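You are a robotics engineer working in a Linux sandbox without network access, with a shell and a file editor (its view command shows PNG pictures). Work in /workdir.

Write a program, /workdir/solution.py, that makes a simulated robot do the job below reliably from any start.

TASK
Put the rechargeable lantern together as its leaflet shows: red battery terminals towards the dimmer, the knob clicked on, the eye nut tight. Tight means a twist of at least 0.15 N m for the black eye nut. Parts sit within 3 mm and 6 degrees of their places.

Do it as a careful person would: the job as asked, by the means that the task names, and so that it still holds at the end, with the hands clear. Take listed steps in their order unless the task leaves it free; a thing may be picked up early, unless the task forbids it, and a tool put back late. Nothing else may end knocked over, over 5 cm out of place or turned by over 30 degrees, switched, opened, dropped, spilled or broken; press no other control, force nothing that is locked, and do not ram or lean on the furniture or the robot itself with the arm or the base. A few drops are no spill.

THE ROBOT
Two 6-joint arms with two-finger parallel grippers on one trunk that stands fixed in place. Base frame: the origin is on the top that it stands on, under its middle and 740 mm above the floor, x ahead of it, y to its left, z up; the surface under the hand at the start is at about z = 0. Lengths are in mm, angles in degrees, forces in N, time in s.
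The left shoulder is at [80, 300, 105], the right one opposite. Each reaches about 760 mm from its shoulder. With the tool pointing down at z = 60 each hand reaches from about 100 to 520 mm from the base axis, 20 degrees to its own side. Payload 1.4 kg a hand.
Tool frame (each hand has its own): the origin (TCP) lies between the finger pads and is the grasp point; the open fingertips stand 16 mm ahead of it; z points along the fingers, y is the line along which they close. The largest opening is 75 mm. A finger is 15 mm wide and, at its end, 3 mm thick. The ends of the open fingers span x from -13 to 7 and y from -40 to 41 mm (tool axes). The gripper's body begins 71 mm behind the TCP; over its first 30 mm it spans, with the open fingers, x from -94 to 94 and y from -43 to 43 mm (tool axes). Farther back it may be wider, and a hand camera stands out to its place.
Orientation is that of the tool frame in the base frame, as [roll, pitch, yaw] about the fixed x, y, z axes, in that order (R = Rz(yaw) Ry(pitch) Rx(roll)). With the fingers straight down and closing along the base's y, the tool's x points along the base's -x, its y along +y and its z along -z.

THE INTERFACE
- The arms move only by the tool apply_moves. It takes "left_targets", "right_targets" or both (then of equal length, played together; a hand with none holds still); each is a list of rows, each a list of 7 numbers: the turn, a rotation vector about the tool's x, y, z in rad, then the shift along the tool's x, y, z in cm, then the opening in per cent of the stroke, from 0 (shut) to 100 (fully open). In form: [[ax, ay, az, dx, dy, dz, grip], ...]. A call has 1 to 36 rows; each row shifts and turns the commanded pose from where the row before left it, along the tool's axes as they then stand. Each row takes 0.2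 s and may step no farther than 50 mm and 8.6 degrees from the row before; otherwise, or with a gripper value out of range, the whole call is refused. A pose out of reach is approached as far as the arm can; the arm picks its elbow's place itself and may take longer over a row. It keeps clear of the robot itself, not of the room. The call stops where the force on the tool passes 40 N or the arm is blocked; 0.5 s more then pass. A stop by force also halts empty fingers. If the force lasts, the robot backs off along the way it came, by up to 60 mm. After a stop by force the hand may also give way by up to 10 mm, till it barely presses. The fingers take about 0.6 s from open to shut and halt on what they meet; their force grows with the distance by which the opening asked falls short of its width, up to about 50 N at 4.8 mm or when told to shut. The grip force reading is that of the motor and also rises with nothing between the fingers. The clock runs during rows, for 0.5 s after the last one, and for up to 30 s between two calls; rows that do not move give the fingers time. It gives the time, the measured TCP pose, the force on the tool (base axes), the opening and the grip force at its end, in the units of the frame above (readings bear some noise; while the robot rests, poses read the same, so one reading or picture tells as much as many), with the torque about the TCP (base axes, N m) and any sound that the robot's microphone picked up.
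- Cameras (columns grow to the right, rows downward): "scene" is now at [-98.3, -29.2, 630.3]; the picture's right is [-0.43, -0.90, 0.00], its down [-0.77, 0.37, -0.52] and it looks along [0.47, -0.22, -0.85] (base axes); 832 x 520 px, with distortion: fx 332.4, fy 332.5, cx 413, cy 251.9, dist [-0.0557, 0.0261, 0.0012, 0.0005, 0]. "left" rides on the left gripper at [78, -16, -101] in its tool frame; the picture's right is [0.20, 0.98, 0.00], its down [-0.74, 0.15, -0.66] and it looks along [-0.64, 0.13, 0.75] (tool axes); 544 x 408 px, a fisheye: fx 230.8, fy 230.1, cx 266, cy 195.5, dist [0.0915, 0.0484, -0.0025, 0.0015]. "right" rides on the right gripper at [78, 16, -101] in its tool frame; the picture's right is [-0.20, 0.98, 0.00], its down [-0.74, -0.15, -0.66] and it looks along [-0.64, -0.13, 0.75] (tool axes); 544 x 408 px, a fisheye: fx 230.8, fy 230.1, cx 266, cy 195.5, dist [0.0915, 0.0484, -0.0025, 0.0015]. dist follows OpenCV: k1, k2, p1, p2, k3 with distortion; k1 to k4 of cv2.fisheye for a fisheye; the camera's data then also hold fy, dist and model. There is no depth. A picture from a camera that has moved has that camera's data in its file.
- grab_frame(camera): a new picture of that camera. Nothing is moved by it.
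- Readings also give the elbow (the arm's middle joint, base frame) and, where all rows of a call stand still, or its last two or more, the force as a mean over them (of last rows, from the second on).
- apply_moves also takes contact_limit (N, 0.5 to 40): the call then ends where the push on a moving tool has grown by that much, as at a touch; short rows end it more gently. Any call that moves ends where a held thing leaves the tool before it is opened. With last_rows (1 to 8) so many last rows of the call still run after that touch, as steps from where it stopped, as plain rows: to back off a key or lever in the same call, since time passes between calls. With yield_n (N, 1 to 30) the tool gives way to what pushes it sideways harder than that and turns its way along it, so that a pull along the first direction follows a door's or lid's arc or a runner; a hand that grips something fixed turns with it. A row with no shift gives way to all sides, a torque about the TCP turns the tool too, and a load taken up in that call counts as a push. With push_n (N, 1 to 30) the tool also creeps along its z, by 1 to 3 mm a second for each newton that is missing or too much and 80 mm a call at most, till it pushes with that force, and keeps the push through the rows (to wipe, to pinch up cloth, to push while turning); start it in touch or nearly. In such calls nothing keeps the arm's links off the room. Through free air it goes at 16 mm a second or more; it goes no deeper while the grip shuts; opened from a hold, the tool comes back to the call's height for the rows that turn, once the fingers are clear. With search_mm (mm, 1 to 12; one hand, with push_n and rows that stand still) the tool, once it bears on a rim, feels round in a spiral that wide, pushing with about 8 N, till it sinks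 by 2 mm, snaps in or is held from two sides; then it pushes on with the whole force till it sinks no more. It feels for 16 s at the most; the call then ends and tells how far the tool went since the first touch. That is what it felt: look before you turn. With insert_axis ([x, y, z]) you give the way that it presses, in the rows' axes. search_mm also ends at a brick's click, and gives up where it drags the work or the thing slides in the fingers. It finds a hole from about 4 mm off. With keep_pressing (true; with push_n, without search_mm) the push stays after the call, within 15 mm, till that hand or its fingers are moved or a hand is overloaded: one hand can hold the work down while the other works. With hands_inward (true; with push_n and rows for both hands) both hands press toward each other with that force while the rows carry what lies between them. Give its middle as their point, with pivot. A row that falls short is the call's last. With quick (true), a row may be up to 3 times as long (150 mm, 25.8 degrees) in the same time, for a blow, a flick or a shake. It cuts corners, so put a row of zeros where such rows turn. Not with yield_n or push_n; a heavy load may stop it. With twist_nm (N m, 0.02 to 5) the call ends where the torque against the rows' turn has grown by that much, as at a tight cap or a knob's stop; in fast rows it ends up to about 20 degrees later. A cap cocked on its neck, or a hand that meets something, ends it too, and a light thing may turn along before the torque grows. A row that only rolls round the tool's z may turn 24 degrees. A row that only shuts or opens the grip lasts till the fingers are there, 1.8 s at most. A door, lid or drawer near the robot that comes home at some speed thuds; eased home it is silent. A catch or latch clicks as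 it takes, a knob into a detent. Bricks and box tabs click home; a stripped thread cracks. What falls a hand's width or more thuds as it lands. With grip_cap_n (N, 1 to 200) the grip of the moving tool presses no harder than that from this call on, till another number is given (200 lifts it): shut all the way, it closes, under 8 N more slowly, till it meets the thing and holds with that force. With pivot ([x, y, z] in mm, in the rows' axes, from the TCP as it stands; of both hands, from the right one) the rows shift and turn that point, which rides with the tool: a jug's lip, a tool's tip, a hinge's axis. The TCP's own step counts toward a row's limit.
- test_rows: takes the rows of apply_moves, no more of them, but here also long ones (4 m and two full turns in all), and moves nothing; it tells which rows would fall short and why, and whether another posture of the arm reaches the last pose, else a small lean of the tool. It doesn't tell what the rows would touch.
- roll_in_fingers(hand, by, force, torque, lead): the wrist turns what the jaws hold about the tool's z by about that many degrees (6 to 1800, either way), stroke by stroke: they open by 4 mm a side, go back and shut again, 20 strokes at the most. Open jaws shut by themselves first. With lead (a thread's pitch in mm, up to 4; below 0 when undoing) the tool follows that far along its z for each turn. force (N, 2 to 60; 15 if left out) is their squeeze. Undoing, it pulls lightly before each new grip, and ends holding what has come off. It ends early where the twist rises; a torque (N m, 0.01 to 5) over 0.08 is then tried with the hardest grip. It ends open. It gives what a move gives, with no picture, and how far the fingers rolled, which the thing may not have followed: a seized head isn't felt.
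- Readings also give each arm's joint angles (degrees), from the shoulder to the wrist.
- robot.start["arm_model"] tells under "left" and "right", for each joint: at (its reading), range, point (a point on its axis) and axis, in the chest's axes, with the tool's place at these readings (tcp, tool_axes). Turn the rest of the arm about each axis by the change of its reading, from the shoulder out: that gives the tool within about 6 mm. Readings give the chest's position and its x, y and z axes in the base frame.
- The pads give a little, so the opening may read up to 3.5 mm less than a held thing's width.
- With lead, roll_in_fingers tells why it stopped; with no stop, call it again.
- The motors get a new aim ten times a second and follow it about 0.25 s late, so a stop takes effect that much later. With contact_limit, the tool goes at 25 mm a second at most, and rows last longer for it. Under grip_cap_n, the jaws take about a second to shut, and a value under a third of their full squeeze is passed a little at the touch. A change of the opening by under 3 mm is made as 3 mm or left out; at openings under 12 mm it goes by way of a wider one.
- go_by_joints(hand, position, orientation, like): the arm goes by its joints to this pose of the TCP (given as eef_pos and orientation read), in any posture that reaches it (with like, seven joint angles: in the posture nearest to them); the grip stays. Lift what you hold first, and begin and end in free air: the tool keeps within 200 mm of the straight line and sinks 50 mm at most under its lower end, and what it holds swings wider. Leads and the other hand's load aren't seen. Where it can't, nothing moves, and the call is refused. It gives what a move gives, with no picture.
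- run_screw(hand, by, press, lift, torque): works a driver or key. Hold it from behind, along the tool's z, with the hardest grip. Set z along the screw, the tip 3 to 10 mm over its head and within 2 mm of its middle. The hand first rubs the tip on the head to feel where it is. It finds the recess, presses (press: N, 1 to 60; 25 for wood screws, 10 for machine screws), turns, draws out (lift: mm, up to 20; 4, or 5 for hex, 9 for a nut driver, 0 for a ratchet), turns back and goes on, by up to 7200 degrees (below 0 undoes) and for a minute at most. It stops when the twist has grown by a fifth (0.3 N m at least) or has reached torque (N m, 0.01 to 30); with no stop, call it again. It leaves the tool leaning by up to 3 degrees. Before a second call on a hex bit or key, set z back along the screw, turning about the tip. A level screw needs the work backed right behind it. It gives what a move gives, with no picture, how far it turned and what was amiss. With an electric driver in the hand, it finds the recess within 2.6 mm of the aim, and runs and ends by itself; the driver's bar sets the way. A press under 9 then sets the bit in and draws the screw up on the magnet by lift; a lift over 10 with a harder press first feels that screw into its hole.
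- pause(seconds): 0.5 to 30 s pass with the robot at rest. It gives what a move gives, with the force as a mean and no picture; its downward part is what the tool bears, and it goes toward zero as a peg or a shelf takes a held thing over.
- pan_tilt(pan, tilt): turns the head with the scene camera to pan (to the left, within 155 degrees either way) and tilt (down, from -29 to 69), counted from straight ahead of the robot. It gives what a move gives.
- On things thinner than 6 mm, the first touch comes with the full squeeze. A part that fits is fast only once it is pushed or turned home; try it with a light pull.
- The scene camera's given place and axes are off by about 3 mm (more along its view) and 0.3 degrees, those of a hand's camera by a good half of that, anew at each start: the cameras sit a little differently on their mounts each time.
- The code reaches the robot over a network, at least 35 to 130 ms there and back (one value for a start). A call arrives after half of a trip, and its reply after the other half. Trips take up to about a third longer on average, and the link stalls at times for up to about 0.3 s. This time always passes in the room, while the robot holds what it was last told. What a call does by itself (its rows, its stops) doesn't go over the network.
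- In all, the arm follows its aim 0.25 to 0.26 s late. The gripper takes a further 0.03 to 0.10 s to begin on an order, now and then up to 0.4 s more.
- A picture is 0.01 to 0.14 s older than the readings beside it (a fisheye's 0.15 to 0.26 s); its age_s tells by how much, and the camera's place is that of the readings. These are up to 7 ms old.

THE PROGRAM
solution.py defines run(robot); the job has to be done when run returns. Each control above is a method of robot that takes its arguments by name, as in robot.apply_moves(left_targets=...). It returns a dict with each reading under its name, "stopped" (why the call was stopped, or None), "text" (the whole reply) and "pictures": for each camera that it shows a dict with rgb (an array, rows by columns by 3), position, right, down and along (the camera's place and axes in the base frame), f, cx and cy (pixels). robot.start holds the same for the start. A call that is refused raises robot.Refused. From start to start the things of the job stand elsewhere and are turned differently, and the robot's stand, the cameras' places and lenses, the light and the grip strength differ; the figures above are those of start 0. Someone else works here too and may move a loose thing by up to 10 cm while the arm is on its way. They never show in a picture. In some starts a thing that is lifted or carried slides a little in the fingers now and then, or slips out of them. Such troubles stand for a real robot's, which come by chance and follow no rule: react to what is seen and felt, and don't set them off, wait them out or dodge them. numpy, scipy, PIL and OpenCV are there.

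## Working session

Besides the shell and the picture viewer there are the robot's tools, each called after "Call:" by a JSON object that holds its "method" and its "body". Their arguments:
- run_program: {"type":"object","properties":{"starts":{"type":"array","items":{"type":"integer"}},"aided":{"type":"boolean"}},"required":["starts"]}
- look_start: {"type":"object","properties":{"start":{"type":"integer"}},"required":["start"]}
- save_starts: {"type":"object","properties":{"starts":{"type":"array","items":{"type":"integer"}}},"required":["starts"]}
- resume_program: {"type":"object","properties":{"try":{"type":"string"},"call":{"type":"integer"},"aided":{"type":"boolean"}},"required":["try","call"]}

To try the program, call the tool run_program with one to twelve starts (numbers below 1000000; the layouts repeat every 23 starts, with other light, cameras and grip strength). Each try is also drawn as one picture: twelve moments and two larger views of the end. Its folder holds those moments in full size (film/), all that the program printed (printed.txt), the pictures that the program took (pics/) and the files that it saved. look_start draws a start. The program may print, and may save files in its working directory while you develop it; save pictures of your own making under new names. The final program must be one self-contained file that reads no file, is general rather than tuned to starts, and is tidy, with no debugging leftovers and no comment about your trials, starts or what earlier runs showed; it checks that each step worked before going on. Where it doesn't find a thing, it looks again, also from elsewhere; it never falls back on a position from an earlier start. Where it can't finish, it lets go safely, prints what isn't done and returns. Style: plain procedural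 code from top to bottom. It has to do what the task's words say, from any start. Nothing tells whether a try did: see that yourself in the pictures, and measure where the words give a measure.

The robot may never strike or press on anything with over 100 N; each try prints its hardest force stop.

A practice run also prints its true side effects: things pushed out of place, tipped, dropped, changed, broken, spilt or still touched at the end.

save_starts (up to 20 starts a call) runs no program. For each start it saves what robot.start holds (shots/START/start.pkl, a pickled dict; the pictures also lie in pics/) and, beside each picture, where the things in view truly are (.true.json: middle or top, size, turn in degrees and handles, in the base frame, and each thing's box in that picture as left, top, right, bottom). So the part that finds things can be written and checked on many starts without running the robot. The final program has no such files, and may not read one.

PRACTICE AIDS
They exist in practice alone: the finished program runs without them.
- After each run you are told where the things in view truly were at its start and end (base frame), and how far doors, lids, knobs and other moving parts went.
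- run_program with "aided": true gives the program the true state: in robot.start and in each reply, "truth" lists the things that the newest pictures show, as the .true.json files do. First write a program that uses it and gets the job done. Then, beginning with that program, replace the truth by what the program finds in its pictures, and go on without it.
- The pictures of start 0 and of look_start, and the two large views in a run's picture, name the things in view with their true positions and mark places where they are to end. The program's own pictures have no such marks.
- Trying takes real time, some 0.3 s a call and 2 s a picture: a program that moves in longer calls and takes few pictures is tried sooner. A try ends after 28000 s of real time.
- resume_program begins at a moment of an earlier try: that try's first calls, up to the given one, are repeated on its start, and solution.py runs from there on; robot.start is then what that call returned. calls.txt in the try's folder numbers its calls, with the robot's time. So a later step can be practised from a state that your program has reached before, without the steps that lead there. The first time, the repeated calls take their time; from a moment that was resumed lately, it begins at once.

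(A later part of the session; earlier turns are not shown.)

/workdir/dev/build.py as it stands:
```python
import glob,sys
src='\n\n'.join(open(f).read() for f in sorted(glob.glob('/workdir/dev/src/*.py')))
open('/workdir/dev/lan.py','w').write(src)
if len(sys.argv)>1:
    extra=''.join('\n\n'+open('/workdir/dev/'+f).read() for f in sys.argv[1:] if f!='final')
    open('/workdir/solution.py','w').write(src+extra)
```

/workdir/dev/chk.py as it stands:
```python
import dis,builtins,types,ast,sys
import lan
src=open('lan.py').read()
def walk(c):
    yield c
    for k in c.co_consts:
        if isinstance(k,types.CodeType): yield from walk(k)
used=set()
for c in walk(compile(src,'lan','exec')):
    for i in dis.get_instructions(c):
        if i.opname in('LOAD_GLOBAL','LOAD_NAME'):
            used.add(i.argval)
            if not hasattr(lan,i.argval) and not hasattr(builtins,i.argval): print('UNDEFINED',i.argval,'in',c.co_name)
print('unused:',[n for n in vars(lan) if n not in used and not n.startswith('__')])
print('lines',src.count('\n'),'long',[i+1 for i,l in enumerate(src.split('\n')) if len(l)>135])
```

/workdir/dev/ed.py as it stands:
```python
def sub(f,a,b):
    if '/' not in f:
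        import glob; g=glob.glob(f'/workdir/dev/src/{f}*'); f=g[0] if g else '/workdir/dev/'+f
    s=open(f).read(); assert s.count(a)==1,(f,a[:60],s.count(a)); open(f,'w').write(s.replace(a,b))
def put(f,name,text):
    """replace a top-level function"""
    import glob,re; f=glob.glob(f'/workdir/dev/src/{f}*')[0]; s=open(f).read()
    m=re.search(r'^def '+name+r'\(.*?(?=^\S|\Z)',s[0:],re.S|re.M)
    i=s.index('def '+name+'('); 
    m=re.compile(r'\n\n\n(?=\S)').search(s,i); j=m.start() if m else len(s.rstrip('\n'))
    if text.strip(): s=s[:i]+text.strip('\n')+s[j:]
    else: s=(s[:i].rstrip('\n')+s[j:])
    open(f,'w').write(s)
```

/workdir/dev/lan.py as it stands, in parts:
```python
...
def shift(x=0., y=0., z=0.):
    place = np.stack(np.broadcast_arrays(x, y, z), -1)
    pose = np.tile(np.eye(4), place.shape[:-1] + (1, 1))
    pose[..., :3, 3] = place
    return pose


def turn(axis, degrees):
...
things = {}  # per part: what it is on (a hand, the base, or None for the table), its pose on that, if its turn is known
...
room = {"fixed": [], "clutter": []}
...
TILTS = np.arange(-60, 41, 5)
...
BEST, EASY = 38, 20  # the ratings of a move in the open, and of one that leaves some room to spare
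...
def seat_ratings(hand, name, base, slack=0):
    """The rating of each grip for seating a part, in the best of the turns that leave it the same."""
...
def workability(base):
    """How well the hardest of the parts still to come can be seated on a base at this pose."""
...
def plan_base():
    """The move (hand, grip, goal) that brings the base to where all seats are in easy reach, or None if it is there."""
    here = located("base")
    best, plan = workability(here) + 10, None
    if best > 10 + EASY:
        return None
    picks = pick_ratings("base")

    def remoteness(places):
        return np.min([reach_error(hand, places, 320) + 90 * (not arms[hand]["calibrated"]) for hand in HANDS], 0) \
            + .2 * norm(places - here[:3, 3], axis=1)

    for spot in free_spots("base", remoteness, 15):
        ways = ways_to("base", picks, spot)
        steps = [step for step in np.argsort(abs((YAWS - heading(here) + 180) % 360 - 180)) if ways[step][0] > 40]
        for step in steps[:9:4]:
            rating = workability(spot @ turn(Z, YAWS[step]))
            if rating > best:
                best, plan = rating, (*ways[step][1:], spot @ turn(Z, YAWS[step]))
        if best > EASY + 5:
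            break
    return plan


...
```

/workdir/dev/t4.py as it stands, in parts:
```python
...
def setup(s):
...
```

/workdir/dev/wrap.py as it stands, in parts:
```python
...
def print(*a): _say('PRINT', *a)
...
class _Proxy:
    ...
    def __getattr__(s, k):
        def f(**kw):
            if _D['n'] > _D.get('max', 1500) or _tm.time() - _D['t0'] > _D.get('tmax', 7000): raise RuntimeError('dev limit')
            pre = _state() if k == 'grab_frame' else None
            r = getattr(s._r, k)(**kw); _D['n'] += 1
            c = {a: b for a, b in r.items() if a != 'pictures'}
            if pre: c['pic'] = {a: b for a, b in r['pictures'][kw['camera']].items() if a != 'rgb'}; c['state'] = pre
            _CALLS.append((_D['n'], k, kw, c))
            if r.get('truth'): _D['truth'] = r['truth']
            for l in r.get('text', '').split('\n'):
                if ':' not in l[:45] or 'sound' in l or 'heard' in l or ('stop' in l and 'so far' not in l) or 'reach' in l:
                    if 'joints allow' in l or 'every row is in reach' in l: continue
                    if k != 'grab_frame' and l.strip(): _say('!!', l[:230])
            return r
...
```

```bash
cd /workdir/dev; cat src/52_fallen.py; cat src/70_motion.py; cat t4.py
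```

```text
# ---------------------------------------------------------------- parts that have fallen

# The ways that a kind can lie on the table other than upright, as turns about its x and y.
FALLS = {"battery": [(0, 90), (0, -90), (90, 0), (-90, 0), (180, 0)], "dimmer": [(90, 0), (-90, 0), (0, 90), (0, -90)],
         "knob": [(0, 90), (0, 180)], "column": [(0, 90)], "globe": [(0, 90)], "nut": [(0, 90), (0, 128)],
         "hood": [(0, 180)], "deck": [(0, 180)]}
BRIGHT = ("red", "blue", "yellow", "table")  # the colour classes that no other one is taken for

fallen = set()  # the parts that may lie in any pose at all


def grounded(name, poses):
    """These poses, raised or lowered until the part just touches the table."""
    faces, paint = SHAPES[KIND[name]]
    return shift(z=-moved(poses, faces[paint != PAINT["eye"], 0])[..., Z].min(-1)) @ poses


def rests(name):
    """The poses in which a part lies still on the table with its middle over the origin, upright first."""
    about_x, about_y = np.transpose([(0, 0)] + FALLS.get(KIND[name], []))
    return grounded(name, turn(X, about_x) @ turn(Y, about_y) @ shift(z=-HEIGHT[name] / 2))


def strewn(name, count):
    """Points all over a part, their normals scaled to add up to its outline, and their paints."""
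    faces, paint = SHAPES[KIND[name]]
    areas = norm(normals(faces), axis=1) / 2
    face = np.searchsorted(np.cumsum(areas), (np.arange(count) + .5) / count * areas.sum())
    a, b, c, d = faces[face].transpose(1, 0, 2)
    u, v = np.outer([.7549, .5698], np.arange(count))[..., None] % 1
    near, far = a + u * (b - a), d + u * (c - d)
    normal = np.cross((1 - v) * (b - a) + v * (c - d), far - near) * 4 / count / areas[face, None]
    return near + v * (far - near), normal, paint[face]


def weigh_pixels(view, name):
    """Adds to a view how much each pixel speaks for or against each paint, given the other parts; and how far those are."""
    others = [posed(inv(view["pose"]) @ located(part), PLAIN[KIND[part]]) for part in things if part != name]
    half_x, half_y = room["half"] - 10
    others += [posed(inv(view["pose"]) @ room["table"], block(0, 0, half_x, half_y, (0, -9), ("table", None, -9)))]
    others += [posed(inv(view["pose"]) @ pose, SHAPES["leaflet"]) for pose in room["leaflets"]]
    faces, paint = join(view["hand"], *others)
    face, view["depth"] = render(view, faces)
    known = np.append(paint, PAINT["blank"])[face]
    shiny = view["steel"] * (1 - view["black"])
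    # Black and green take on the red of the base, and the column has yellow dots.
    shown = {**view, "steel": np.maximum(shiny, .35 * view["steel"]), "green": np.maximum(view["green"], .4 * view["table"]),
             "black": np.maximum(view["black"], .3 * view["red"] * ramp(view["image"].mean(2), 50, 35)),
             "white": np.maximum(view["white"], view["yellow"]), "hole": 3 * view["hole"], "blank": .33 + .67 * shiny}
    view["votes"] = {}
    for own in set(SHAPES[KIND[name]][1]):
        alike = (COLOUR == COLOUR[own]) | ~np.isin(COLOUR, BRIGHT) & (COLOUR[own] not in BRIGHT)
        explained = cv2.dilate(np.float32(alike[known]), np.ones((3, 3)))
        view["votes"][own] = np.minimum((shown[COLOUR[own]] - .35) / .65, 9 * (1 - explained)) * view["clear"]
    beyond = (face < 0) | (face >= len(faces) - len(room["leaflets"]) * len(SHAPES["leaflet"][0]))
    view["on table"] = cv2.erode(np.float32(~beyond), np.ones((25, 25)))


def agreement(views, surface, poses, place):
    """How well a part at each of these poses near a place covers what the pictures show of it, up to about 1."""
    points, normal, paint = surface
    total = 0
    for view in views:
        local = inv(view["pose"]) @ poses
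        at = moved(local, points)
        far, uv = norm(at, axis=-1), pixels(view, at)
        share = (normal @ np.swapaxes(local[:, :3, :3], 1, 2) * -at).sum(2).clip(0) / far ** 3
        share *= norm(place - view["pose"][:3, 3]) ** 2 * (far < sample(view["depth"], uv) + 4)
        for own in set(paint):
            total = total + (sample(view["votes"][own], uv[:, paint == own]) * share[:, paint == own]).sum(1)
    return total / len(views)


def likely_places(views, name, near):
    """The three places where the pictures agree best on a patch of a part's colours."""
    line = np.arange(-130, 131, 5)
    places = near * [1, 1, 0] + grid(line, line, np.arange(8, 190, 8))
    places = places[(table_margin(places) > 0) & (distance(places, room["fixed"]) > 0)]
    space = np.minimum(distance(places, obstacles(name)), places[:, Z] - 5)
    places = places[(space < HEIGHT[name] / 2 + 15) & ((space > -4) | (norm((places - middle("base"))[:, :2], axis=1) < 8))]
    strength, found = 0, []
    for view in views:
        size = min(RADIUS[name], 25) * view["f"] / norm(near - view["pose"][:3, 3]) / 2
        patch = np.max([votes for own, votes in view["votes"].items() if COLOUR[own] not in ("hole", "blank")], 0)
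        patch = patch.clip(0, 1) * view["on table"]
        patch = cv2.GaussianBlur(patch, (0, 0), size) - cv2.GaussianBlur(patch, (0, 0), 4 * size)
        strength = strength + sample(patch, pixels(view, moved(inv(view["pose"]), places))).clip(0) ** .7
    for _ in range(3):
        found.append(places[strength.argmax()])
        strength[norm(places - found[-1], axis=1) < max(30, RADIUS[name])] = -1
    return found


def climb(views, name, place, poses, spread):
    """Improves on these poses by random steps of shrinking spread, dropping the worse ones; returns the best and its agreement."""
    surface = strewn(name, 300)
    for scale in np.geomspace(1, .08, 16):
        centres = shift(*moved(poses, np.array([[0, 0, HEIGHT[name] / 2]]))[:, 0].T)
        steps = dice.normal(size=(max(8, 300 // len(poses)), len(poses), 6)) * spread * scale
        steps[0] = 0
        tried = centres @ twist(steps) @ inv(centres) @ poses
        scores = agreement(views, surface, tried.reshape(-1, 4, 4), place).reshape(len(steps), -1)
        scores -= (grounded(name, tried) - tried)[..., Z, 3].clip(3) / 50
        better = np.argsort(-scores.max(0))[:max(2, len(poses) * 3 // 4)]
        poses = tried[scores.argmax(0)[better], better]
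    centre = shift(z=HEIGHT[name] / 2)
    twins = poses[0] @ centre @ np.array([np.eye(4), turn(X, 180), turn(Y, 180), turn(Z, 180)]) @ inv(centre)
    twins = twins[(twins[:, Z, Z] > -.3) | (KIND[name] in ("battery", "knob")) | (twins[:, Z, Z] == poses[0, Z, Z])]
    scores = agreement(views, strewn(name, 4000), twins, place)
    return scores.max(), twins[scores.argmax()]


def on_table(name, pose):
    """Whether a part at this pose is too low, and too far from the base and the deck, to lie on anything else."""
    under = [part for part in {"base", "deck"} & set(things) - {name} if norm((located(part) - pose)[:2, 3]) < RADIUS[part]]
    return not under and (pose - grounded(name, pose))[Z, 3] < 9


def lie_of(views, name, place):
    """The pose in which a part lies at a place: still on the table, unless it leans on something."""
    starts = shift(*place[:2]) @ turn(Z, np.arange(0, 360, 15))
    lies = [climb(views, name, place, starts @ rest, [6, 6, 1, 0, 0, 12]) for rest in rests(name)]
    lies = [(score, grounded(name, pose) if on_table(name, pose) else pose) for score, pose in lies]
    if distance(place, obstacles(name)) < np.hypot(RADIUS[name], HEIGHT[name] / 2):
        turns = np.r_[Rotation.random(200, 1).as_rotvec(degrees=True), grid([0], [0], range(0, 360, 20))]
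        tumbled = shift(*place) @ twist(np.c_[0 * turns, turns]) @ shift(z=-HEIGHT[name] / 2)
        score, pose = climb(views, name, place, tumbled, [5, 5, 5, 15, 15, 15])
        lies.append((.92 * score, pose))
    return max(lies, key=lambda lie: lie[0])[1]
# ---------------------------------------------------------------- moving the arms

STIFFNESS = np.array([80., 80, 80, 10, 10, 10])  # N m per radian
FRICTION = np.array([.4, .64, .5, .38, .42, .35])  # degrees by which a joint trails its command

link = {"heard": ""}  # the robot, its last reply, and the sounds since they were last asked for


def read_pose(reply, hand):
    pose = shift(*reply[hand + "_eef_pos"])
    pose[:3, :3] = Rotation.from_euler("xyz", reply[hand + "_orientation"], degrees=True).as_matrix()
    return pose


def connect(robot):
    link.update(robot=robot, reply=robot.start)
    for hand in HANDS:
        tool, gap = read_pose(robot.start, hand), robot.start[hand + "_finger_gap"]
        joints = read_joints(hand, tool)
        arms[hand].update({"joints": joints, "trail": joints, "command": joints, "gap": gap, "opening": min(100, gap / .75),
                           "lead": np.array([-FRICTION, FRICTION]), "calibrated": False, "in step": True, "barred": [],
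                           "mount": inv(tool) @ camera_pose(robot.start["pictures"][hand])})
        doubt(hand, np.r_[np.repeat([0, POSTURE_SPREAD], 6), CAMERA_SPREAD, FOOTING_SPREAD, FOOTING_SPREAD, 0])
        doubt_offsets(hand)
        align_camera(hand, robot.start["pictures"][hand])


def ask(control, **arguments):
    try:
        return getattr(link["robot"], control)(**arguments)
    except link["robot"].Refused as refusal:
        raise Trouble(f"the robot refused {control}: {refusal}")


def call(control, **arguments):
    reply = link["reply"] = ask(control, **arguments)
    for hand in HANDS:
        note_joints(hand, read_pose(reply, hand))
        arms[hand]["gap"] = reply[hand + "_finger_gap"]
    link["heard"] += str(reply.get("heard") or "")
    return reply


def picture(camera):
    return ask("grab_frame", camera=camera)["pictures"][camera]


def rows_through(hand, joints):
    poses = tool_pose(hand, joints)
    steps = untwist(inv(poses[:-1]) @ poses[1:])
    rows = np.c_[np.radians(steps[:, 3:]), steps[:, :3] / 10, np.full(len(steps), arms[hand]["opening"])]
    return {hand + "_targets": rows.tolist()}


def falls_short(hand, joints, reply):
    """Whether the robot says that a row is out of its reach; the first such posture is barred from now on."""
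    row = re.search(r"(?:out of reach|would fall short).*?row (\d+)", reply["text"])
    if row:
        arms[hand]["barred"].append(joints[int(row[1])] + offsets(hand))
    return bool(row)


def passable(hand, path):
    """Asks the robot whether the arm can go through these true joint angles."""
    joints = path[np.int32(np.linspace(0, len(path) - 1, 36))] - offsets(hand)
    joints = np.r_[[arms[hand]["command"]], joints.clip(JOINT_LOW + .2, JOINT_HIGH - .2)]
    return not falls_short(hand, joints, ask("test_rows", **rows_through(hand, joints)))


def play(hand, joints, **options):
    """Commands these joint angles row by row; returns whether the robot went through them all."""
    arm, path = arms[hand], [arms[hand]["command"]]
    for after in np.clip(joints, JOINT_LOW + .2, JOINT_HIGH - .2):
        step = untwist(inv(tool_pose(hand, path[-1])) @ tool_pose(hand, after))
        pieces = 1 + int(max(norm(step[:3]) / 40, norm(step[3:]) / 7))
        path += list(np.linspace(path[-1], after, pieces + 1)[1:])
    for first in range(0, len(path) - 1, 36):
        chunk = np.array(path[first:first + 37])
        for row in chunk:
            arm["trail"] = np.clip(arm["trail"], row - arm["lead"][1] - .4, row - arm["lead"][0] + .4)
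        reply = call("apply_moves", **rows_through(hand, chunk), **options)
        if falls_short(hand, chunk, reply) or reply["stopped"]:
            for side in HANDS:
                lead = 0 if reply["stopped"] else arms[side]["lead"].mean(0)
                arms[side].update({"command": read_joints(side, read_pose(reply, side)) + lead, "in step": False})
            if reply["stopped"] and "left the tool" not in reply["stopped"]:
                arm["barred"].append(true_joints(hand))
            return False
        arm["command"] = chunk[-1]
    return True


def fall_in(hand):
    """Tells the robot outright which pose an arm is to hold, since a call that ended early leaves that unsure."""
    pose = shift(*-footing(hand)) @ tool_pose(hand, arms[hand]["command"])
    angles = Rotation.from_matrix(pose[:3, :3]).as_euler("xyz", degrees=True)
    with contextlib.suppress(Trouble):
        reply = call("go_by_joints", hand=hand, position=pose[:3, 3].tolist(), orientation=angles.tolist(),
                     like=link["reply"][hand + "_joint angles"])
        arms[hand]["in step"] = not reply["stopped"]


def set_gap(hand, gap, **options):
    arms[hand]["opening"] = float(np.clip(gap / .75, 0, 100))
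    play(hand, [arms[hand]["command"]] * (7 if options else 2), **options)


def follow(hand, path, free=True):
    """Takes the arm through true joint angles, leading each joint by its friction, which free moves measure."""
    arm, commands = arms[hand], []
    start = at = arm["joints"]
    lead, way = arm["command"] - at, np.zeros(6)
    for goal in np.array(path) - offsets(hand):
        moving = abs(goal - at) > .025
        way, at = np.where(moving, np.sign(goal - at), way), np.where(moving, goal, at)
        lead = np.where(way == 0, lead, np.where(way > 0, arm["lead"][1], arm["lead"][0]))
        commands.append(at + lead)
    if not play(hand, commands + commands[-1:]):
        raise Trouble(f"the {hand} hand was stopped: {link['reply']['stopped'] or 'out of reach'}")
    if free:
        arm["in step"] &= abs(at - arm["joints"]).max() < 2.5
        missed = ((at - arm["joints"]) * abs(way)).clip(-1, 1)
        shared = np.where(abs(at - start) > 3, 1, .35)
        arm["lead"] += missed * [np.where(way < 0, .9, shared), np.where(way > 0, .9, shared)]
        width = np.clip(arm["lead"][1] - arm["lead"][0], FRICTION, 4 * FRICTION)
        arm["lead"] = arm["lead"].mean(0).clip(-2.5, 2.5) + np.array([-width, width]) / 2


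def eased(count):
    share = np.arange(1, count + 1) / count
    return share * share * (3 - 2 * share)


def travel(hand, goal, descent=0):
    """Takes the arm to a posture from which the tool can then go straight down by so much."""
    onward = arm_joints(hand, shift(z=np.linspace(0, -descent, 2 + int(descent / 3))) @ tool_pose(hand, goal))
    if not arms[hand]["in step"]:
        fall_in(hand)
    for _ in range(3):
        path = joint_path(route(hand, goal), .25)
        if passable(hand, np.r_[path[::4], onward]):
            rows = 4 + len(path) // (13 if parts_on(hand) else 17)
            return follow(hand, path[np.int32(np.round(eased(rows) * (len(path) - 1)))])
        if abs(onward - arms[hand]["barred"][-1]).max(1).min() < 2:
            break
    raise Trouble(f"the {hand} arm would meet the robot")


def line_to(hand, start, goal, step=6):
    """The joint angles along a straight line of the tool."""
    way = untwist(inv(start) @ goal)
    shares = eased(1 + int(1.5 * max(norm(way[:3]), 3 * norm(way[3:])) / step))
    joints = arm_joints(hand, start @ twist(shares[:, None] * way))
    if joint_room(joints - offsets(hand)).min() < -1.5:
        raise Trouble(f"the {hand} hand cannot reach that far")
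    return joints


def glide(hand, goal, step=9, free=True):
    follow(hand, line_to(hand, true_tool(hand), goal, step), free)


def reachable(hand, path):
    """As much of a path as the arm can follow."""
    return path[:np.append(joint_room(path - offsets(hand)) > -1.5, False).argmin()]


def lift(hand, height, free=True):
    """Takes the hand straight up by so much, or as far as it reaches."""
    path = reachable(hand, arm_joints(hand, shift(z=height * eased(1 + int(height / 6))) @ true_tool(hand)))
    if len(path):
        follow(hand, path, free)


def settle(hand, goal, within, point=(0, 0, 10)):
    """Brings a point of the tool to within so much of where it has to be."""
    for moves in range(4):
        error = untwist(inv(goal @ shift(*point)) @ true_tool(hand) @ shift(*point))
        if norm(error[:3]) < within and norm(error[3:]) < .25 + within / 2:
            return
        if moves > 1 and norm(error[:3]) > 8 or moves and "leant on" in link["reply"]["text"]:
            arms[hand]["barred"].append(true_joints(hand))
            raise Trouble(f"something is in the {hand} hand's way")
        glide(hand, goal)


def strain(hand, joints, newtons):
    """How far the commands must run ahead of these postures for the pads to press straight down."""
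    heights = (tool_pose(hand, joints[..., None, :] + np.r_[np.zeros((1, 6)), 1e-3 * np.eye(6)]) @ shift(*PAD))[..., Z, 3]
    return -newtons * np.degrees(np.degrees(heights[..., 1:] - heights[..., :1])) / STIFFNESS


def press_along(hand, path, newtons, **options):
    """Takes the arm through true joint angles while it presses down; returns whether it went all the way."""
    way, lead = (np.gradient(path, axis=0) / .1).clip(-1, 1), arms[hand]["lead"]
    commands = path - offsets(hand) + lead.mean(0) + way * (lead[1] - lead[0]) / 2 + strain(hand, path, newtons)
    return play(hand, commands, **options)


def relax(hand):
    play(hand, np.linspace(arms[hand]["command"], arms[hand]["joints"] + arms[hand]["lead"].mean(0), 4)[1:])
from util import *
import sys
def setup(s):
    fake_init(pickle.load(open(f'/workdir/shots/{s}/start.pkl','rb')))
    tr=layout(s); lf=([p for k,p in tr if k=='leaflet']+[shift(1500,0)@turn(Z,-90)])[0]
    for h in HANDS: arms[h]['calibrated']=h=='right'
    table=lf@shift(0,-300); room.update(table=table,half=np.array([1000,400. if lf[0,3]<1400 else 2000]),clutter=[])
    room['fixed']=[solid(*(table@shift(y=900))[:2,3],2000,heading(table),3000,500),solid(*(lf@shift(y=-31))[:2,3],142,heading(lf),218,70,rise=2),solid(*(lf@shift(y=70))[:2,3],270,heading(lf),215,32)]
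    left=list(PARTS)
    for k,p in tr:
        n=next((n for n in left if KIND[n]==k),None)
        if n: assume_on_table(n,p,1,1); left.remove(n)
    return left
if __name__=='__main__':
  for s in map(int,sys.argv[1:]):
    left=setup(s); t0=time.time()
    if 'base' in left: print(s,'no base'); continue
    b=located('base'); w=workability(b); p=plan_base()
    o=f"{s} miss{left} base {b[:2,3].round()} r {[int(norm(b[:2,3]-shoulder(h)[:2])) for h in HANDS]} w {w:.0f}"
    if p: o+=f" -> {p[0]} {p[2][:2,3]} turn {heading(inv(b)@p[2]):.0f} w {workability(p[2]):.0f}"; things['base']['pose']=p[2]
    o+=f' {time.time()-t0:.0f}s |'
    for n in list(PARTS)[1:]:
        if n in left: continue
        k=[]
        try:
            for _ in range(4):
                h,g,goal=plan_part(n,10+14*len(k)); arms[h]['calibrated']=True; ov_=max(overreach(h,p[:3,3]) for p in (located(n),located('base') if goal is None else goal)); k.append(h[0]+f'{np.degrees(np.arctan2(g[0][2,0],-g[0][2,2])):.0f}'+(f'({ov_:.0f})' if ov_>60 else ''))
                if goal is None: break
                things[n]['pose']=goal
            else: k.append('LOOP')
        except Trouble: k.append('FAIL')
        o+=f" {n[:3]}:"+'>'.join(k); assume(n,'base',SEAT[n],[1]*6)
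    print(o,f'{time.time()-t0:.0f}s',flush=True)
```

```bash
cd /workdir/dev; cat > e2.py <<'E'
from t4 import *
setup(0)
for n in list(things): 
    if n!='base': things.pop(n)
room['fixed']=[]
for r in (260,320,380):
  for yaw in range(0,360,45):
    b=shift(80+r*.9,-300+r*.436)@turn(Z,yaw); things['base']['pose']=b
    o=[]
    for n in ("first battery","second battery","dimmer","deck","knob","reflector","column","globe","hood","nut"):
        R=seat_ratings('right',n,b); i=np.unravel_index(R.argmax(),R.shape)
        o.append(f"{n[:3]} {R.max():.0f}/{i[0]}/{TILTS[i[1]]}")
    print(r,yaw,*o,flush=True)
E
python3 e2.py
```

```text
260 0 fir 19/3/10 sec 25/3/-50 dim 26/1/-45 dec 32/0/30 kno 37/0/-5 ref 35/0/20 col 32/0/-20 glo 36/0/-25 hoo 36/0/-15 nut 31/0/-30
260 45 fir 19/3/10 sec 25/3/-50 dim 14/2/-5 dec 33/0/25 kno 37/0/-5 ref 35/0/20 col 32/0/-20 glo 36/0/-25 hoo 36/0/-15 nut 33/0/-30
260 90 fir 23/3/15 sec 25/3/-50 dim 14/2/-5 dec 32/0/30 kno 37/0/-5 ref 35/0/20 col 32/0/-20 glo 36/0/-25 hoo 36/0/-15 nut 31/0/-30
260 135 fir 25/3/-50 sec 18/3/15 dim 14/2/-5 dec 33/0/25 kno 37/0/-5 ref 35/0/20 col 32/0/-20 glo 36/0/-25 hoo 36/0/-15 nut 33/0/-30
260 180 fir 25/3/-50 sec 20/0/20 dim 14/2/-5 dec 32/0/30 kno 37/0/-5 ref 35/0/20 col 32/0/-20 glo 36/0/-25 hoo 36/0/-15 nut 31/0/-30
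260 225 fir 25/3/-50 sec 20/0/20 dim 26/1/-45 dec 33/0/25 kno 37/0/-5 ref 35/0/20 col 32/0/-20 glo 36/0/-25 hoo 36/0/-15 nut 33/0/-30
260 270 fir 25/3/-50 sec 20/1/10 dim 26/1/-45 dec 31/0/30 kno 34/0/20 ref 25/0/15 col 32/0/-20 glo 36/0/-25 hoo 36/0/-15 nut 31/0/-30
260 315 fir 23/3/15 sec 25/3/-50 dim 26/1/-45 dec 33/0/25 kno 34/0/20 ref 25/0/-55 col 32/0/-20 glo 36/0/-25 hoo 36/0/-15 nut 33/0/-30
320 0 fir 19/2/15 sec 25/3/-50 dim 26/1/-45 dec 33/0/25 kno 37/0/-5 ref 35/0/20 col 32/0/-20 glo 36/0/-25 hoo 36/0/-20 nut 31/0/-30
320 45 fir 18/2/10 sec 25/3/-50 dim 14/2/-5 dec 32/0/30 kno 37/0/-5 ref 35/0/20 col 32/0/-20 glo 36/0/-25 hoo 36/0/-20 nut 34/0/-30
320 90 fir 21/3/15 sec 25/3/-50 dim 14/2/-5 dec 33/0/25 kno 37/0/-5 ref 34/0/25 col 32/0/-20 glo 36/0/-25 hoo 36/0/-20 nut 31/0/-30
320 135 fir 25/3/-50 sec 17/3/35 dim 14/2/-5 dec 32/0/30 kno 37/0/-5 ref 35/0/20 col 32/0/-20 glo 36/0/-25 hoo 36/0/-20 nut 34/0/-30
320 180 fir 25/3/-50 sec 20/0/20 dim 14/2/-5 dec 33/0/25 kno 37/0/-5 ref 35/0/20 col 32/0/-20 glo 36/0/-25 hoo 36/0/-20 nut 31/0/-30
320 225 fir 25/3/-50 sec 20/1/10 dim 26/1/-45 dec 32/0/30 kno 37/0/-5 ref 35/0/20 col 32/0/-20 glo 36/0/-25 hoo 36/0/-20 nut 34/0/-30
320 270 fir 25/3/-50 sec 18/1/5 dim 26/1/-45 dec 33/0/25 kno 34/0/20 ref 25/0/-55 col 32/0/-20 glo 36/0/-25 hoo 36/0/-20 nut 31/0/-30
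320 315 fir 22/3/15 sec 25/3/-50 dim 26/1/-45 dec 32/0/30 kno 34/0/20 ref 25/0/-55 col 32/0/-20 glo 36/0/-25 hoo 36/0/-20 nut 34/0/-30
380 0 fir 19/2/15 sec 25/3/-50 dim 26/1/-45 dec 32/0/30 kno 37/0/-5 ref 34/0/30 col 31/0/-25 glo 35/0/-30 hoo 36/0/-20 nut 29/0/-45
380 45 fir 17/0/20 sec 25/3/-50 dim 14/2/-5 dec 32/0/30 kno 37/0/-5 ref 35/0/20 col 31/0/-25 glo 35/0/-30 hoo 36/0/-20 nut 32/0/-35
380 90 fir 12/1/-55 sec 25/3/-50 dim 11/2/-5 dec 32/0/30 kno 35/0/-10 ref 33/0/25 col 31/0/-25 glo 35/0/-30 hoo 36/0/-20 nut 29/0/-45
380 135 fir 25/3/-50 sec 17/3/35 dim 10/2/-5 dec 32/0/30 kno 35/0/-10 ref 34/0/20 col 31/0/-25 glo 35/0/-30 hoo 36/0/-20 nut 32/0/-35
380 180 fir 25/3/-50 sec 20/0/20 dim 14/2/-5 dec 32/0/30 kno 37/0/-5 ref 34/0/30 col 31/0/-25 glo 35/0/-30 hoo 36/0/-20 nut 29/0/-45
380 225 fir 25/3/-50 sec 16/2/10 dim 26/1/-45 dec 32/0/30 kno 37/0/-5 ref 35/0/20 col 31/0/-25 glo 35/0/-30 hoo 36/0/-20 nut 32/0/-35
380 270 fir 25/3/-50 sec 17/3/35 dim 26/1/-45 dec 32/0/30 kno 34/0/20 ref 25/0/-55 col 31/0/-25 glo 35/0/-30 hoo 36/0/-20 nut 29/0/-45
380 315 fir 12/3/40 sec 25/3/-50 dim 26/1/-45 dec 32/0/30 kno 33/0/15 ref 25/0/-55 col 31/0/-25 glo 35/0/-30 hoo 36/0/-20 nut 32/0/-35
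```

```bash
cd /workdir/runs; for d in 02[2-7]_*; do [ -f $d/log.txt ] || continue; echo -n "$d: "; awk '/pick\(.*dimmer/{match($0,/>,\([0-9.]+,0,[0-9.]+/); g=substr($0,RSTART+3,RLENGTH-3); t=last} /tilt -?[0-9]+\/-?[0-9]+/{match($0,/tilt -?[0-9]+/); last=substr($0,RSTART+5,RLENGTH-5)} /mount\(.*dimmer/{match($0,/[0-9]+/); n0=substr($0,RSTART,RLENGTH); printf " [%s t%s", g, t; k=0; on=1} /push_in\(.*dimmer/{k++} on&&/TROUBLE in mount/{printf " x%d FAIL]",k; on=0} on&&/TRUTH/{match($0,/[0-9]+/); printf " x%d ok %d]",k,substr($0,RSTART,RLENGTH)-n0; on=0} /put_down\(.*base/{printf " (base moved)"}' $d/log.txt; echo; done
```

```text
022_start100:  [ t x1 ok 27]
022_start101:  (base moved) [ t x1 ok 31]
022_start102:  (base moved)
022_start103:  [ t x1 ok 37]
022_start104: 
022_start105: 
022_start106:  [ t x2 ok 119]
022_start107: 
022_start108:  [ t x3 FAIL] [ t x1 ok 26]
022_start111:  [ t x1 ok 37]
022_start112:  (base moved) [ t x1 ok 67]
022_start47:  [ t x1 ok 30]
023_start104:  (base moved)
023_start108: 
023_start112: 
023_start47: 
024_start103:  [17,0,30 t-40 x0 FAIL] [17,0,30 t-40 x2 ok 114]
024_start108:  [17,0,30 t-40 x0 FAIL] [17,0,30 t-40 x3 ok 216]
024_start111:  [26.5,0,13.5 t-5 x0 FAIL] [26.5,0,13.5 t-5 x1 ok 36]
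024_start47:  [17,0,30 t-40 x0 FAIL] [17,0,30 t-50 x1 ok 41]
025_start109: 
025_start110:  [26.5,0,13.5 t-5 x1 ok 42]
025_start113: 
025_start114:  [17,0,30 t-40 x1 ok 25]
025_start115:  [17,0,30 t-40 x1 ok 28]
025_start117:  [17,0,30 t-40 x1 ok 29]
025_start118:  [17,0,30 t-40 x1 ok 24]
025_start119:  [26.5,0,13.5 t-50 x2 ok 135]
025_start120:  [26.5,0,13.5 t-5 x1 ok 30]
025_start121:  [26.5,0,13.5 t-5 x1 ok 35]
025_start122:  (base moved) [17,0,30 t-40 x1 ok 28]
025_start130:  [17,0,30 t-40 x1 ok 26]
026_start23: 
027_start143:  [26.5,0,13.5 t20 x1 FAIL] [26.5,0,13.5 t-5 x1 ok 27]
027_start144:  [17,0,30 t-40 x1 ok 25]
027_start145:  [17,0,30 t-40 x1 ok 30]
027_start146:  (base moved) [17,0,30 t-40 x1 ok 27]
027_start147:  [17,0,30 t-40 x1 ok 28]
027_start148:  (base moved) [17,0,16 t10 x1 ok 33] (base moved) (base moved)
027_start151:  [17,0,30 t-40 x3 FAIL] [17,0,30 t-45 x1 ok 28]
027_start152:  (base moved) [26.5,0,13.5 t10 x1 ok 31]
027_start155:  (base moved) [17,0,30 t-40 x1 ok 28]
027_start156:  [26.5,0,13.5 t-5 x1 ok 51]
027_start159:  [17,0,30 t-35 x3 FAIL] [26.5,0,13.5 t-5 x3 ok 140]
027_start160:  [17,0,30 t-40 x3 FAIL] [17,0,30 t-40 x1 ok 28]
```

```bash
cd /workdir/dev; cat > e.py <<'E'
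from ed import *
sub('60','''    best, plan = workability(here) + 10, None
    if best > 10 + EASY:
        return None
''','''    best, plan = workability(here) + 7, None
    if best > EASY:
        return None
''')
sub('60','''        if best > EASY + 5:
            break''','''        if best > EASY:
            break''')
E
python3 e.py; python3 build.py; (python3 t4.py 0 1 2 3 4 5 6 7 8 9 10 11 > ../tmp/a.txt & python3 t4.py 12 13 14 15 16 17 18 19 20 21 22 > ../tmp/b.txt; wait); cat ../tmp/a.txt ../tmp/b.txt
```

```text
0 miss[] base [ 373. -157.] r [344, 553] w 16 1s | fir:r-5>r10 sec:r35 dim:r-5>r-45 dec:r-55 kno:r5 ref:r20 col:r-20 glo:r-40(149)>r-25 hoo:r-20 nut:r-35 7s
1 miss[] base [ 329. -145.] r [310, 519] w 23 1s | fir:r15 sec:r15 dim:l-5>r-45 dec:r30 kno:r25 ref:r-50 col:r-35(156)>r-20 glo:r-25 hoo:r-25(113)>r-15 nut:r-30 7s
2 miss[] base [ 381. -195.] r [337, 589] w 20 1s | fir:r-0>r-50 sec:r-20>r10 dim:r-45 dec:l-5>r25 kno:r-5 ref:r20 col:r-20 glo:r-30(115)>r-25 hoo:r-50(241)>r-20 nut:r-35 9s
3 miss[] base [ 390. -203.] r [343, 601] w 18 1s | fir:l-5>r-50 sec:r5 dim:r-5>r-45 dec:r25 kno:r10 ref:r-20(99)>r20 col:r-20 glo:r-25(61) hoo:r-20 nut:r-30 9s
4 miss[] base [379.   8.] r [443, 432] w 9 -> right [ 340. -460.] turn 44 w 20 8s | fir:l-25(96)>r-50 sec:r10 dim:l-5>r-45 dec:l-5>r30 kno:l-5>r-5 ref:r20 col:r-20 glo:r-25 hoo:r-15 nut:r-40(159)>r-30 17s
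5 miss[] base [330. -45.] r [371, 438] w 14 1s | fir:l15 sec:r20 dim:l-5>r-5(70) dec:r-5>r25 kno:r-5(78) ref:r-30>r20 col:r-25 glo:r-30 hoo:r-20 nut:r-40 7s
6 miss[] base [ 327. -456.] r [309, 801] w 19 1s | fir:r15 sec:r10 dim:r-40 dec:r25 kno:r-5 ref:r20 col:r-20 glo:r-40(158)>r-25 hoo:r-15 nut:r-25(113)>r-30 6s
7 miss['knob'] base [428. -73.] r [432, 523] w 15 1s | fir:l-5>r-50 sec:l-5>l-50(147) dim:l-5>r-45 dec:l-5>r30 ref:l-5>r-50 col:r-30 glo:r-30 hoo:l-5>r-25 nut:r-45 9s
8 miss[] base [ 269. -378.] r [223, 709] w -inf -> right [  60. -620.] turn 25 w 23 4s | fir:r25>r10 sec:r-50 dim:r-45 dec:r25 kno:r25 ref:r-50 col:r-25(93) glo:r-30(99)>r-25 hoo:r-15 nut:r-30 8s
9 miss[] base [ 404. -128.] r [384, 549] w -inf -> right [ 360. -400.] turn -2 w 23 5s | fir:r-5>r15 sec:r5 dim:l-5>r-45 dec:r25 kno:r-40 ref:r-50 col:r-20(65) glo:r-35(138)>r-25 hoo:r-15 nut:r-30 11s
10 miss[] base [ 189. -180.] r [176, 497] w -inf -> right [ 260. -160.] turn 3 w 20 9s | fir:l5>r10 sec:r5 dim:r-40 dec:l-5>r30 kno:l30>r-5 ref:r25 col:r-25 glo:r-30 hoo:r-15 nut:r-30 16s
11 miss[] base [ 381. -149.] r [354, 551] w 18 1s | fir:r-0>r15 sec:r5 dim:r-45 dec:r-55 kno:r25 ref:r-25(121)>r-50 col:r-25 glo:r-45(178)>r-25 hoo:r-50(239)>r-20 nut:r-35 9s
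12 miss[] base [ 250. -228.] r [203, 561] w -inf -> right [ 300. -500.] turn 22 w 20 3s | fir:r-5>r-50 sec:r5 dim:r-45(62) dec:r25 kno:r-5 ref:r20(84) col:r-20 glo:r-25 hoo:r-15 nut:r-30 7s
13 miss[] base [ 308. -117.] r [308, 485] w 12 -> right [ 340. -140.] turn 20 w 20 3s | fir:r25>r10 sec:r-5>r35 dim:r-45 dec:r-55 kno:l-5>r5 ref:r15 col:r-20 glo:r-25 hoo:r-30(134)>r-15 nut:r-30 10s
14 miss[] base [ 189. -111.] r [228, 430] w -inf -> right [ 300. -500.] turn 20 w 20 6s | fir:r15 sec:r10 dim:r-45 dec:r30 kno:l-5>r-5 ref:r20 col:r-30(119)>r-20 glo:r-25 hoo:r-15 nut:r-30(60) 10s
15 miss[] base [277.   8.] r [376, 363] w 14 1s | fir:r15 sec:l10 dim:r-45 dec:r30 kno:r-5 ref:r20 col:r-25 glo:r-30 hoo:r-20 nut:r-35 5s
16 miss[] base [364. -42.] r [398, 457] w 19 1s | fir:l-30(111)>r10 sec:r-5>r-50 dim:r-45 dec:l35 kno:l-5>r-5 ref:r20(82) col:r-25 glo:r-30 hoo:r-20 nut:r-40 12s
17 miss[] base [ 422. -151.] r [391, 578] w 16 1s | fir:r-5>r10 sec:r-5>r15 dim:r-45 dec:r25 kno:r15 ref:r-50 col:r-25(100) glo:r-30 hoo:r-20(82) nut:r-40 6s
18 miss[] base [ 452. -258.] r [394, 681] w 12 11s | fir:r15 sec:r-20(86)>r35 dim:r10 dec:r-55 kno:r-10 ref:r20 col:r-25 glo:r-30 hoo:r-20 nut:r-25(111)>r-40 15s
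19 miss[] base [231. -74.] r [283, 411] w 14 1s | fir:l-15>l-50 sec:l-15>r-50 dim:l-10>r-5 dec:l30 kno:l-10 ref:l30 col:l-25 glo:r-25 hoo:l-20 nut:l-45 8s
20 miss[] base [ 554. -247.] r [496, 737] w -0 -> right [ 320. -480.] turn -25 w 23 3s | fir:r-5>r15 sec:l-5>r-50 dim:r-5>r-45 dec:r25 kno:r25(90) ref:r-50(70) col:r-20 glo:r-25 hoo:r-30(147)>r-15 nut:r-30 11s
21 miss[] base [ 301. -168.] r [274, 526] w 14 1s | fir:r20 sec:l-5>r-50 dim:r-5 dec:r20 kno:l-5>r-5 ref:r20 col:r-20 glo:r-25 hoo:r-15 nut:r-20 7s
22 miss[] base [ 381. -125.] r [365, 532] w 20 1s | fir:r-5>r-50 sec:r10 dim:l-5>r-45 dec:r-5>r30 kno:r-5 ref:r-25(121)>r20 col:r-25(70) glo:r-25 hoo:r-20 nut:r-35 9s
```

```bash
cd /workdir/dev; sed -i "s/_D.get('max', 1500)/_D.get('max', 2300)/; s/_D.get('tmax', 7000)/_D.get('tmax', 9000)/" wrap.py; python3 chk.py; python3 build.py wrap.py; df -h /workdir | tail -1
```

```text
unused: ['run']
lines 2466 long []
/dev/vda        252G  4.8G   77G   6% /
```

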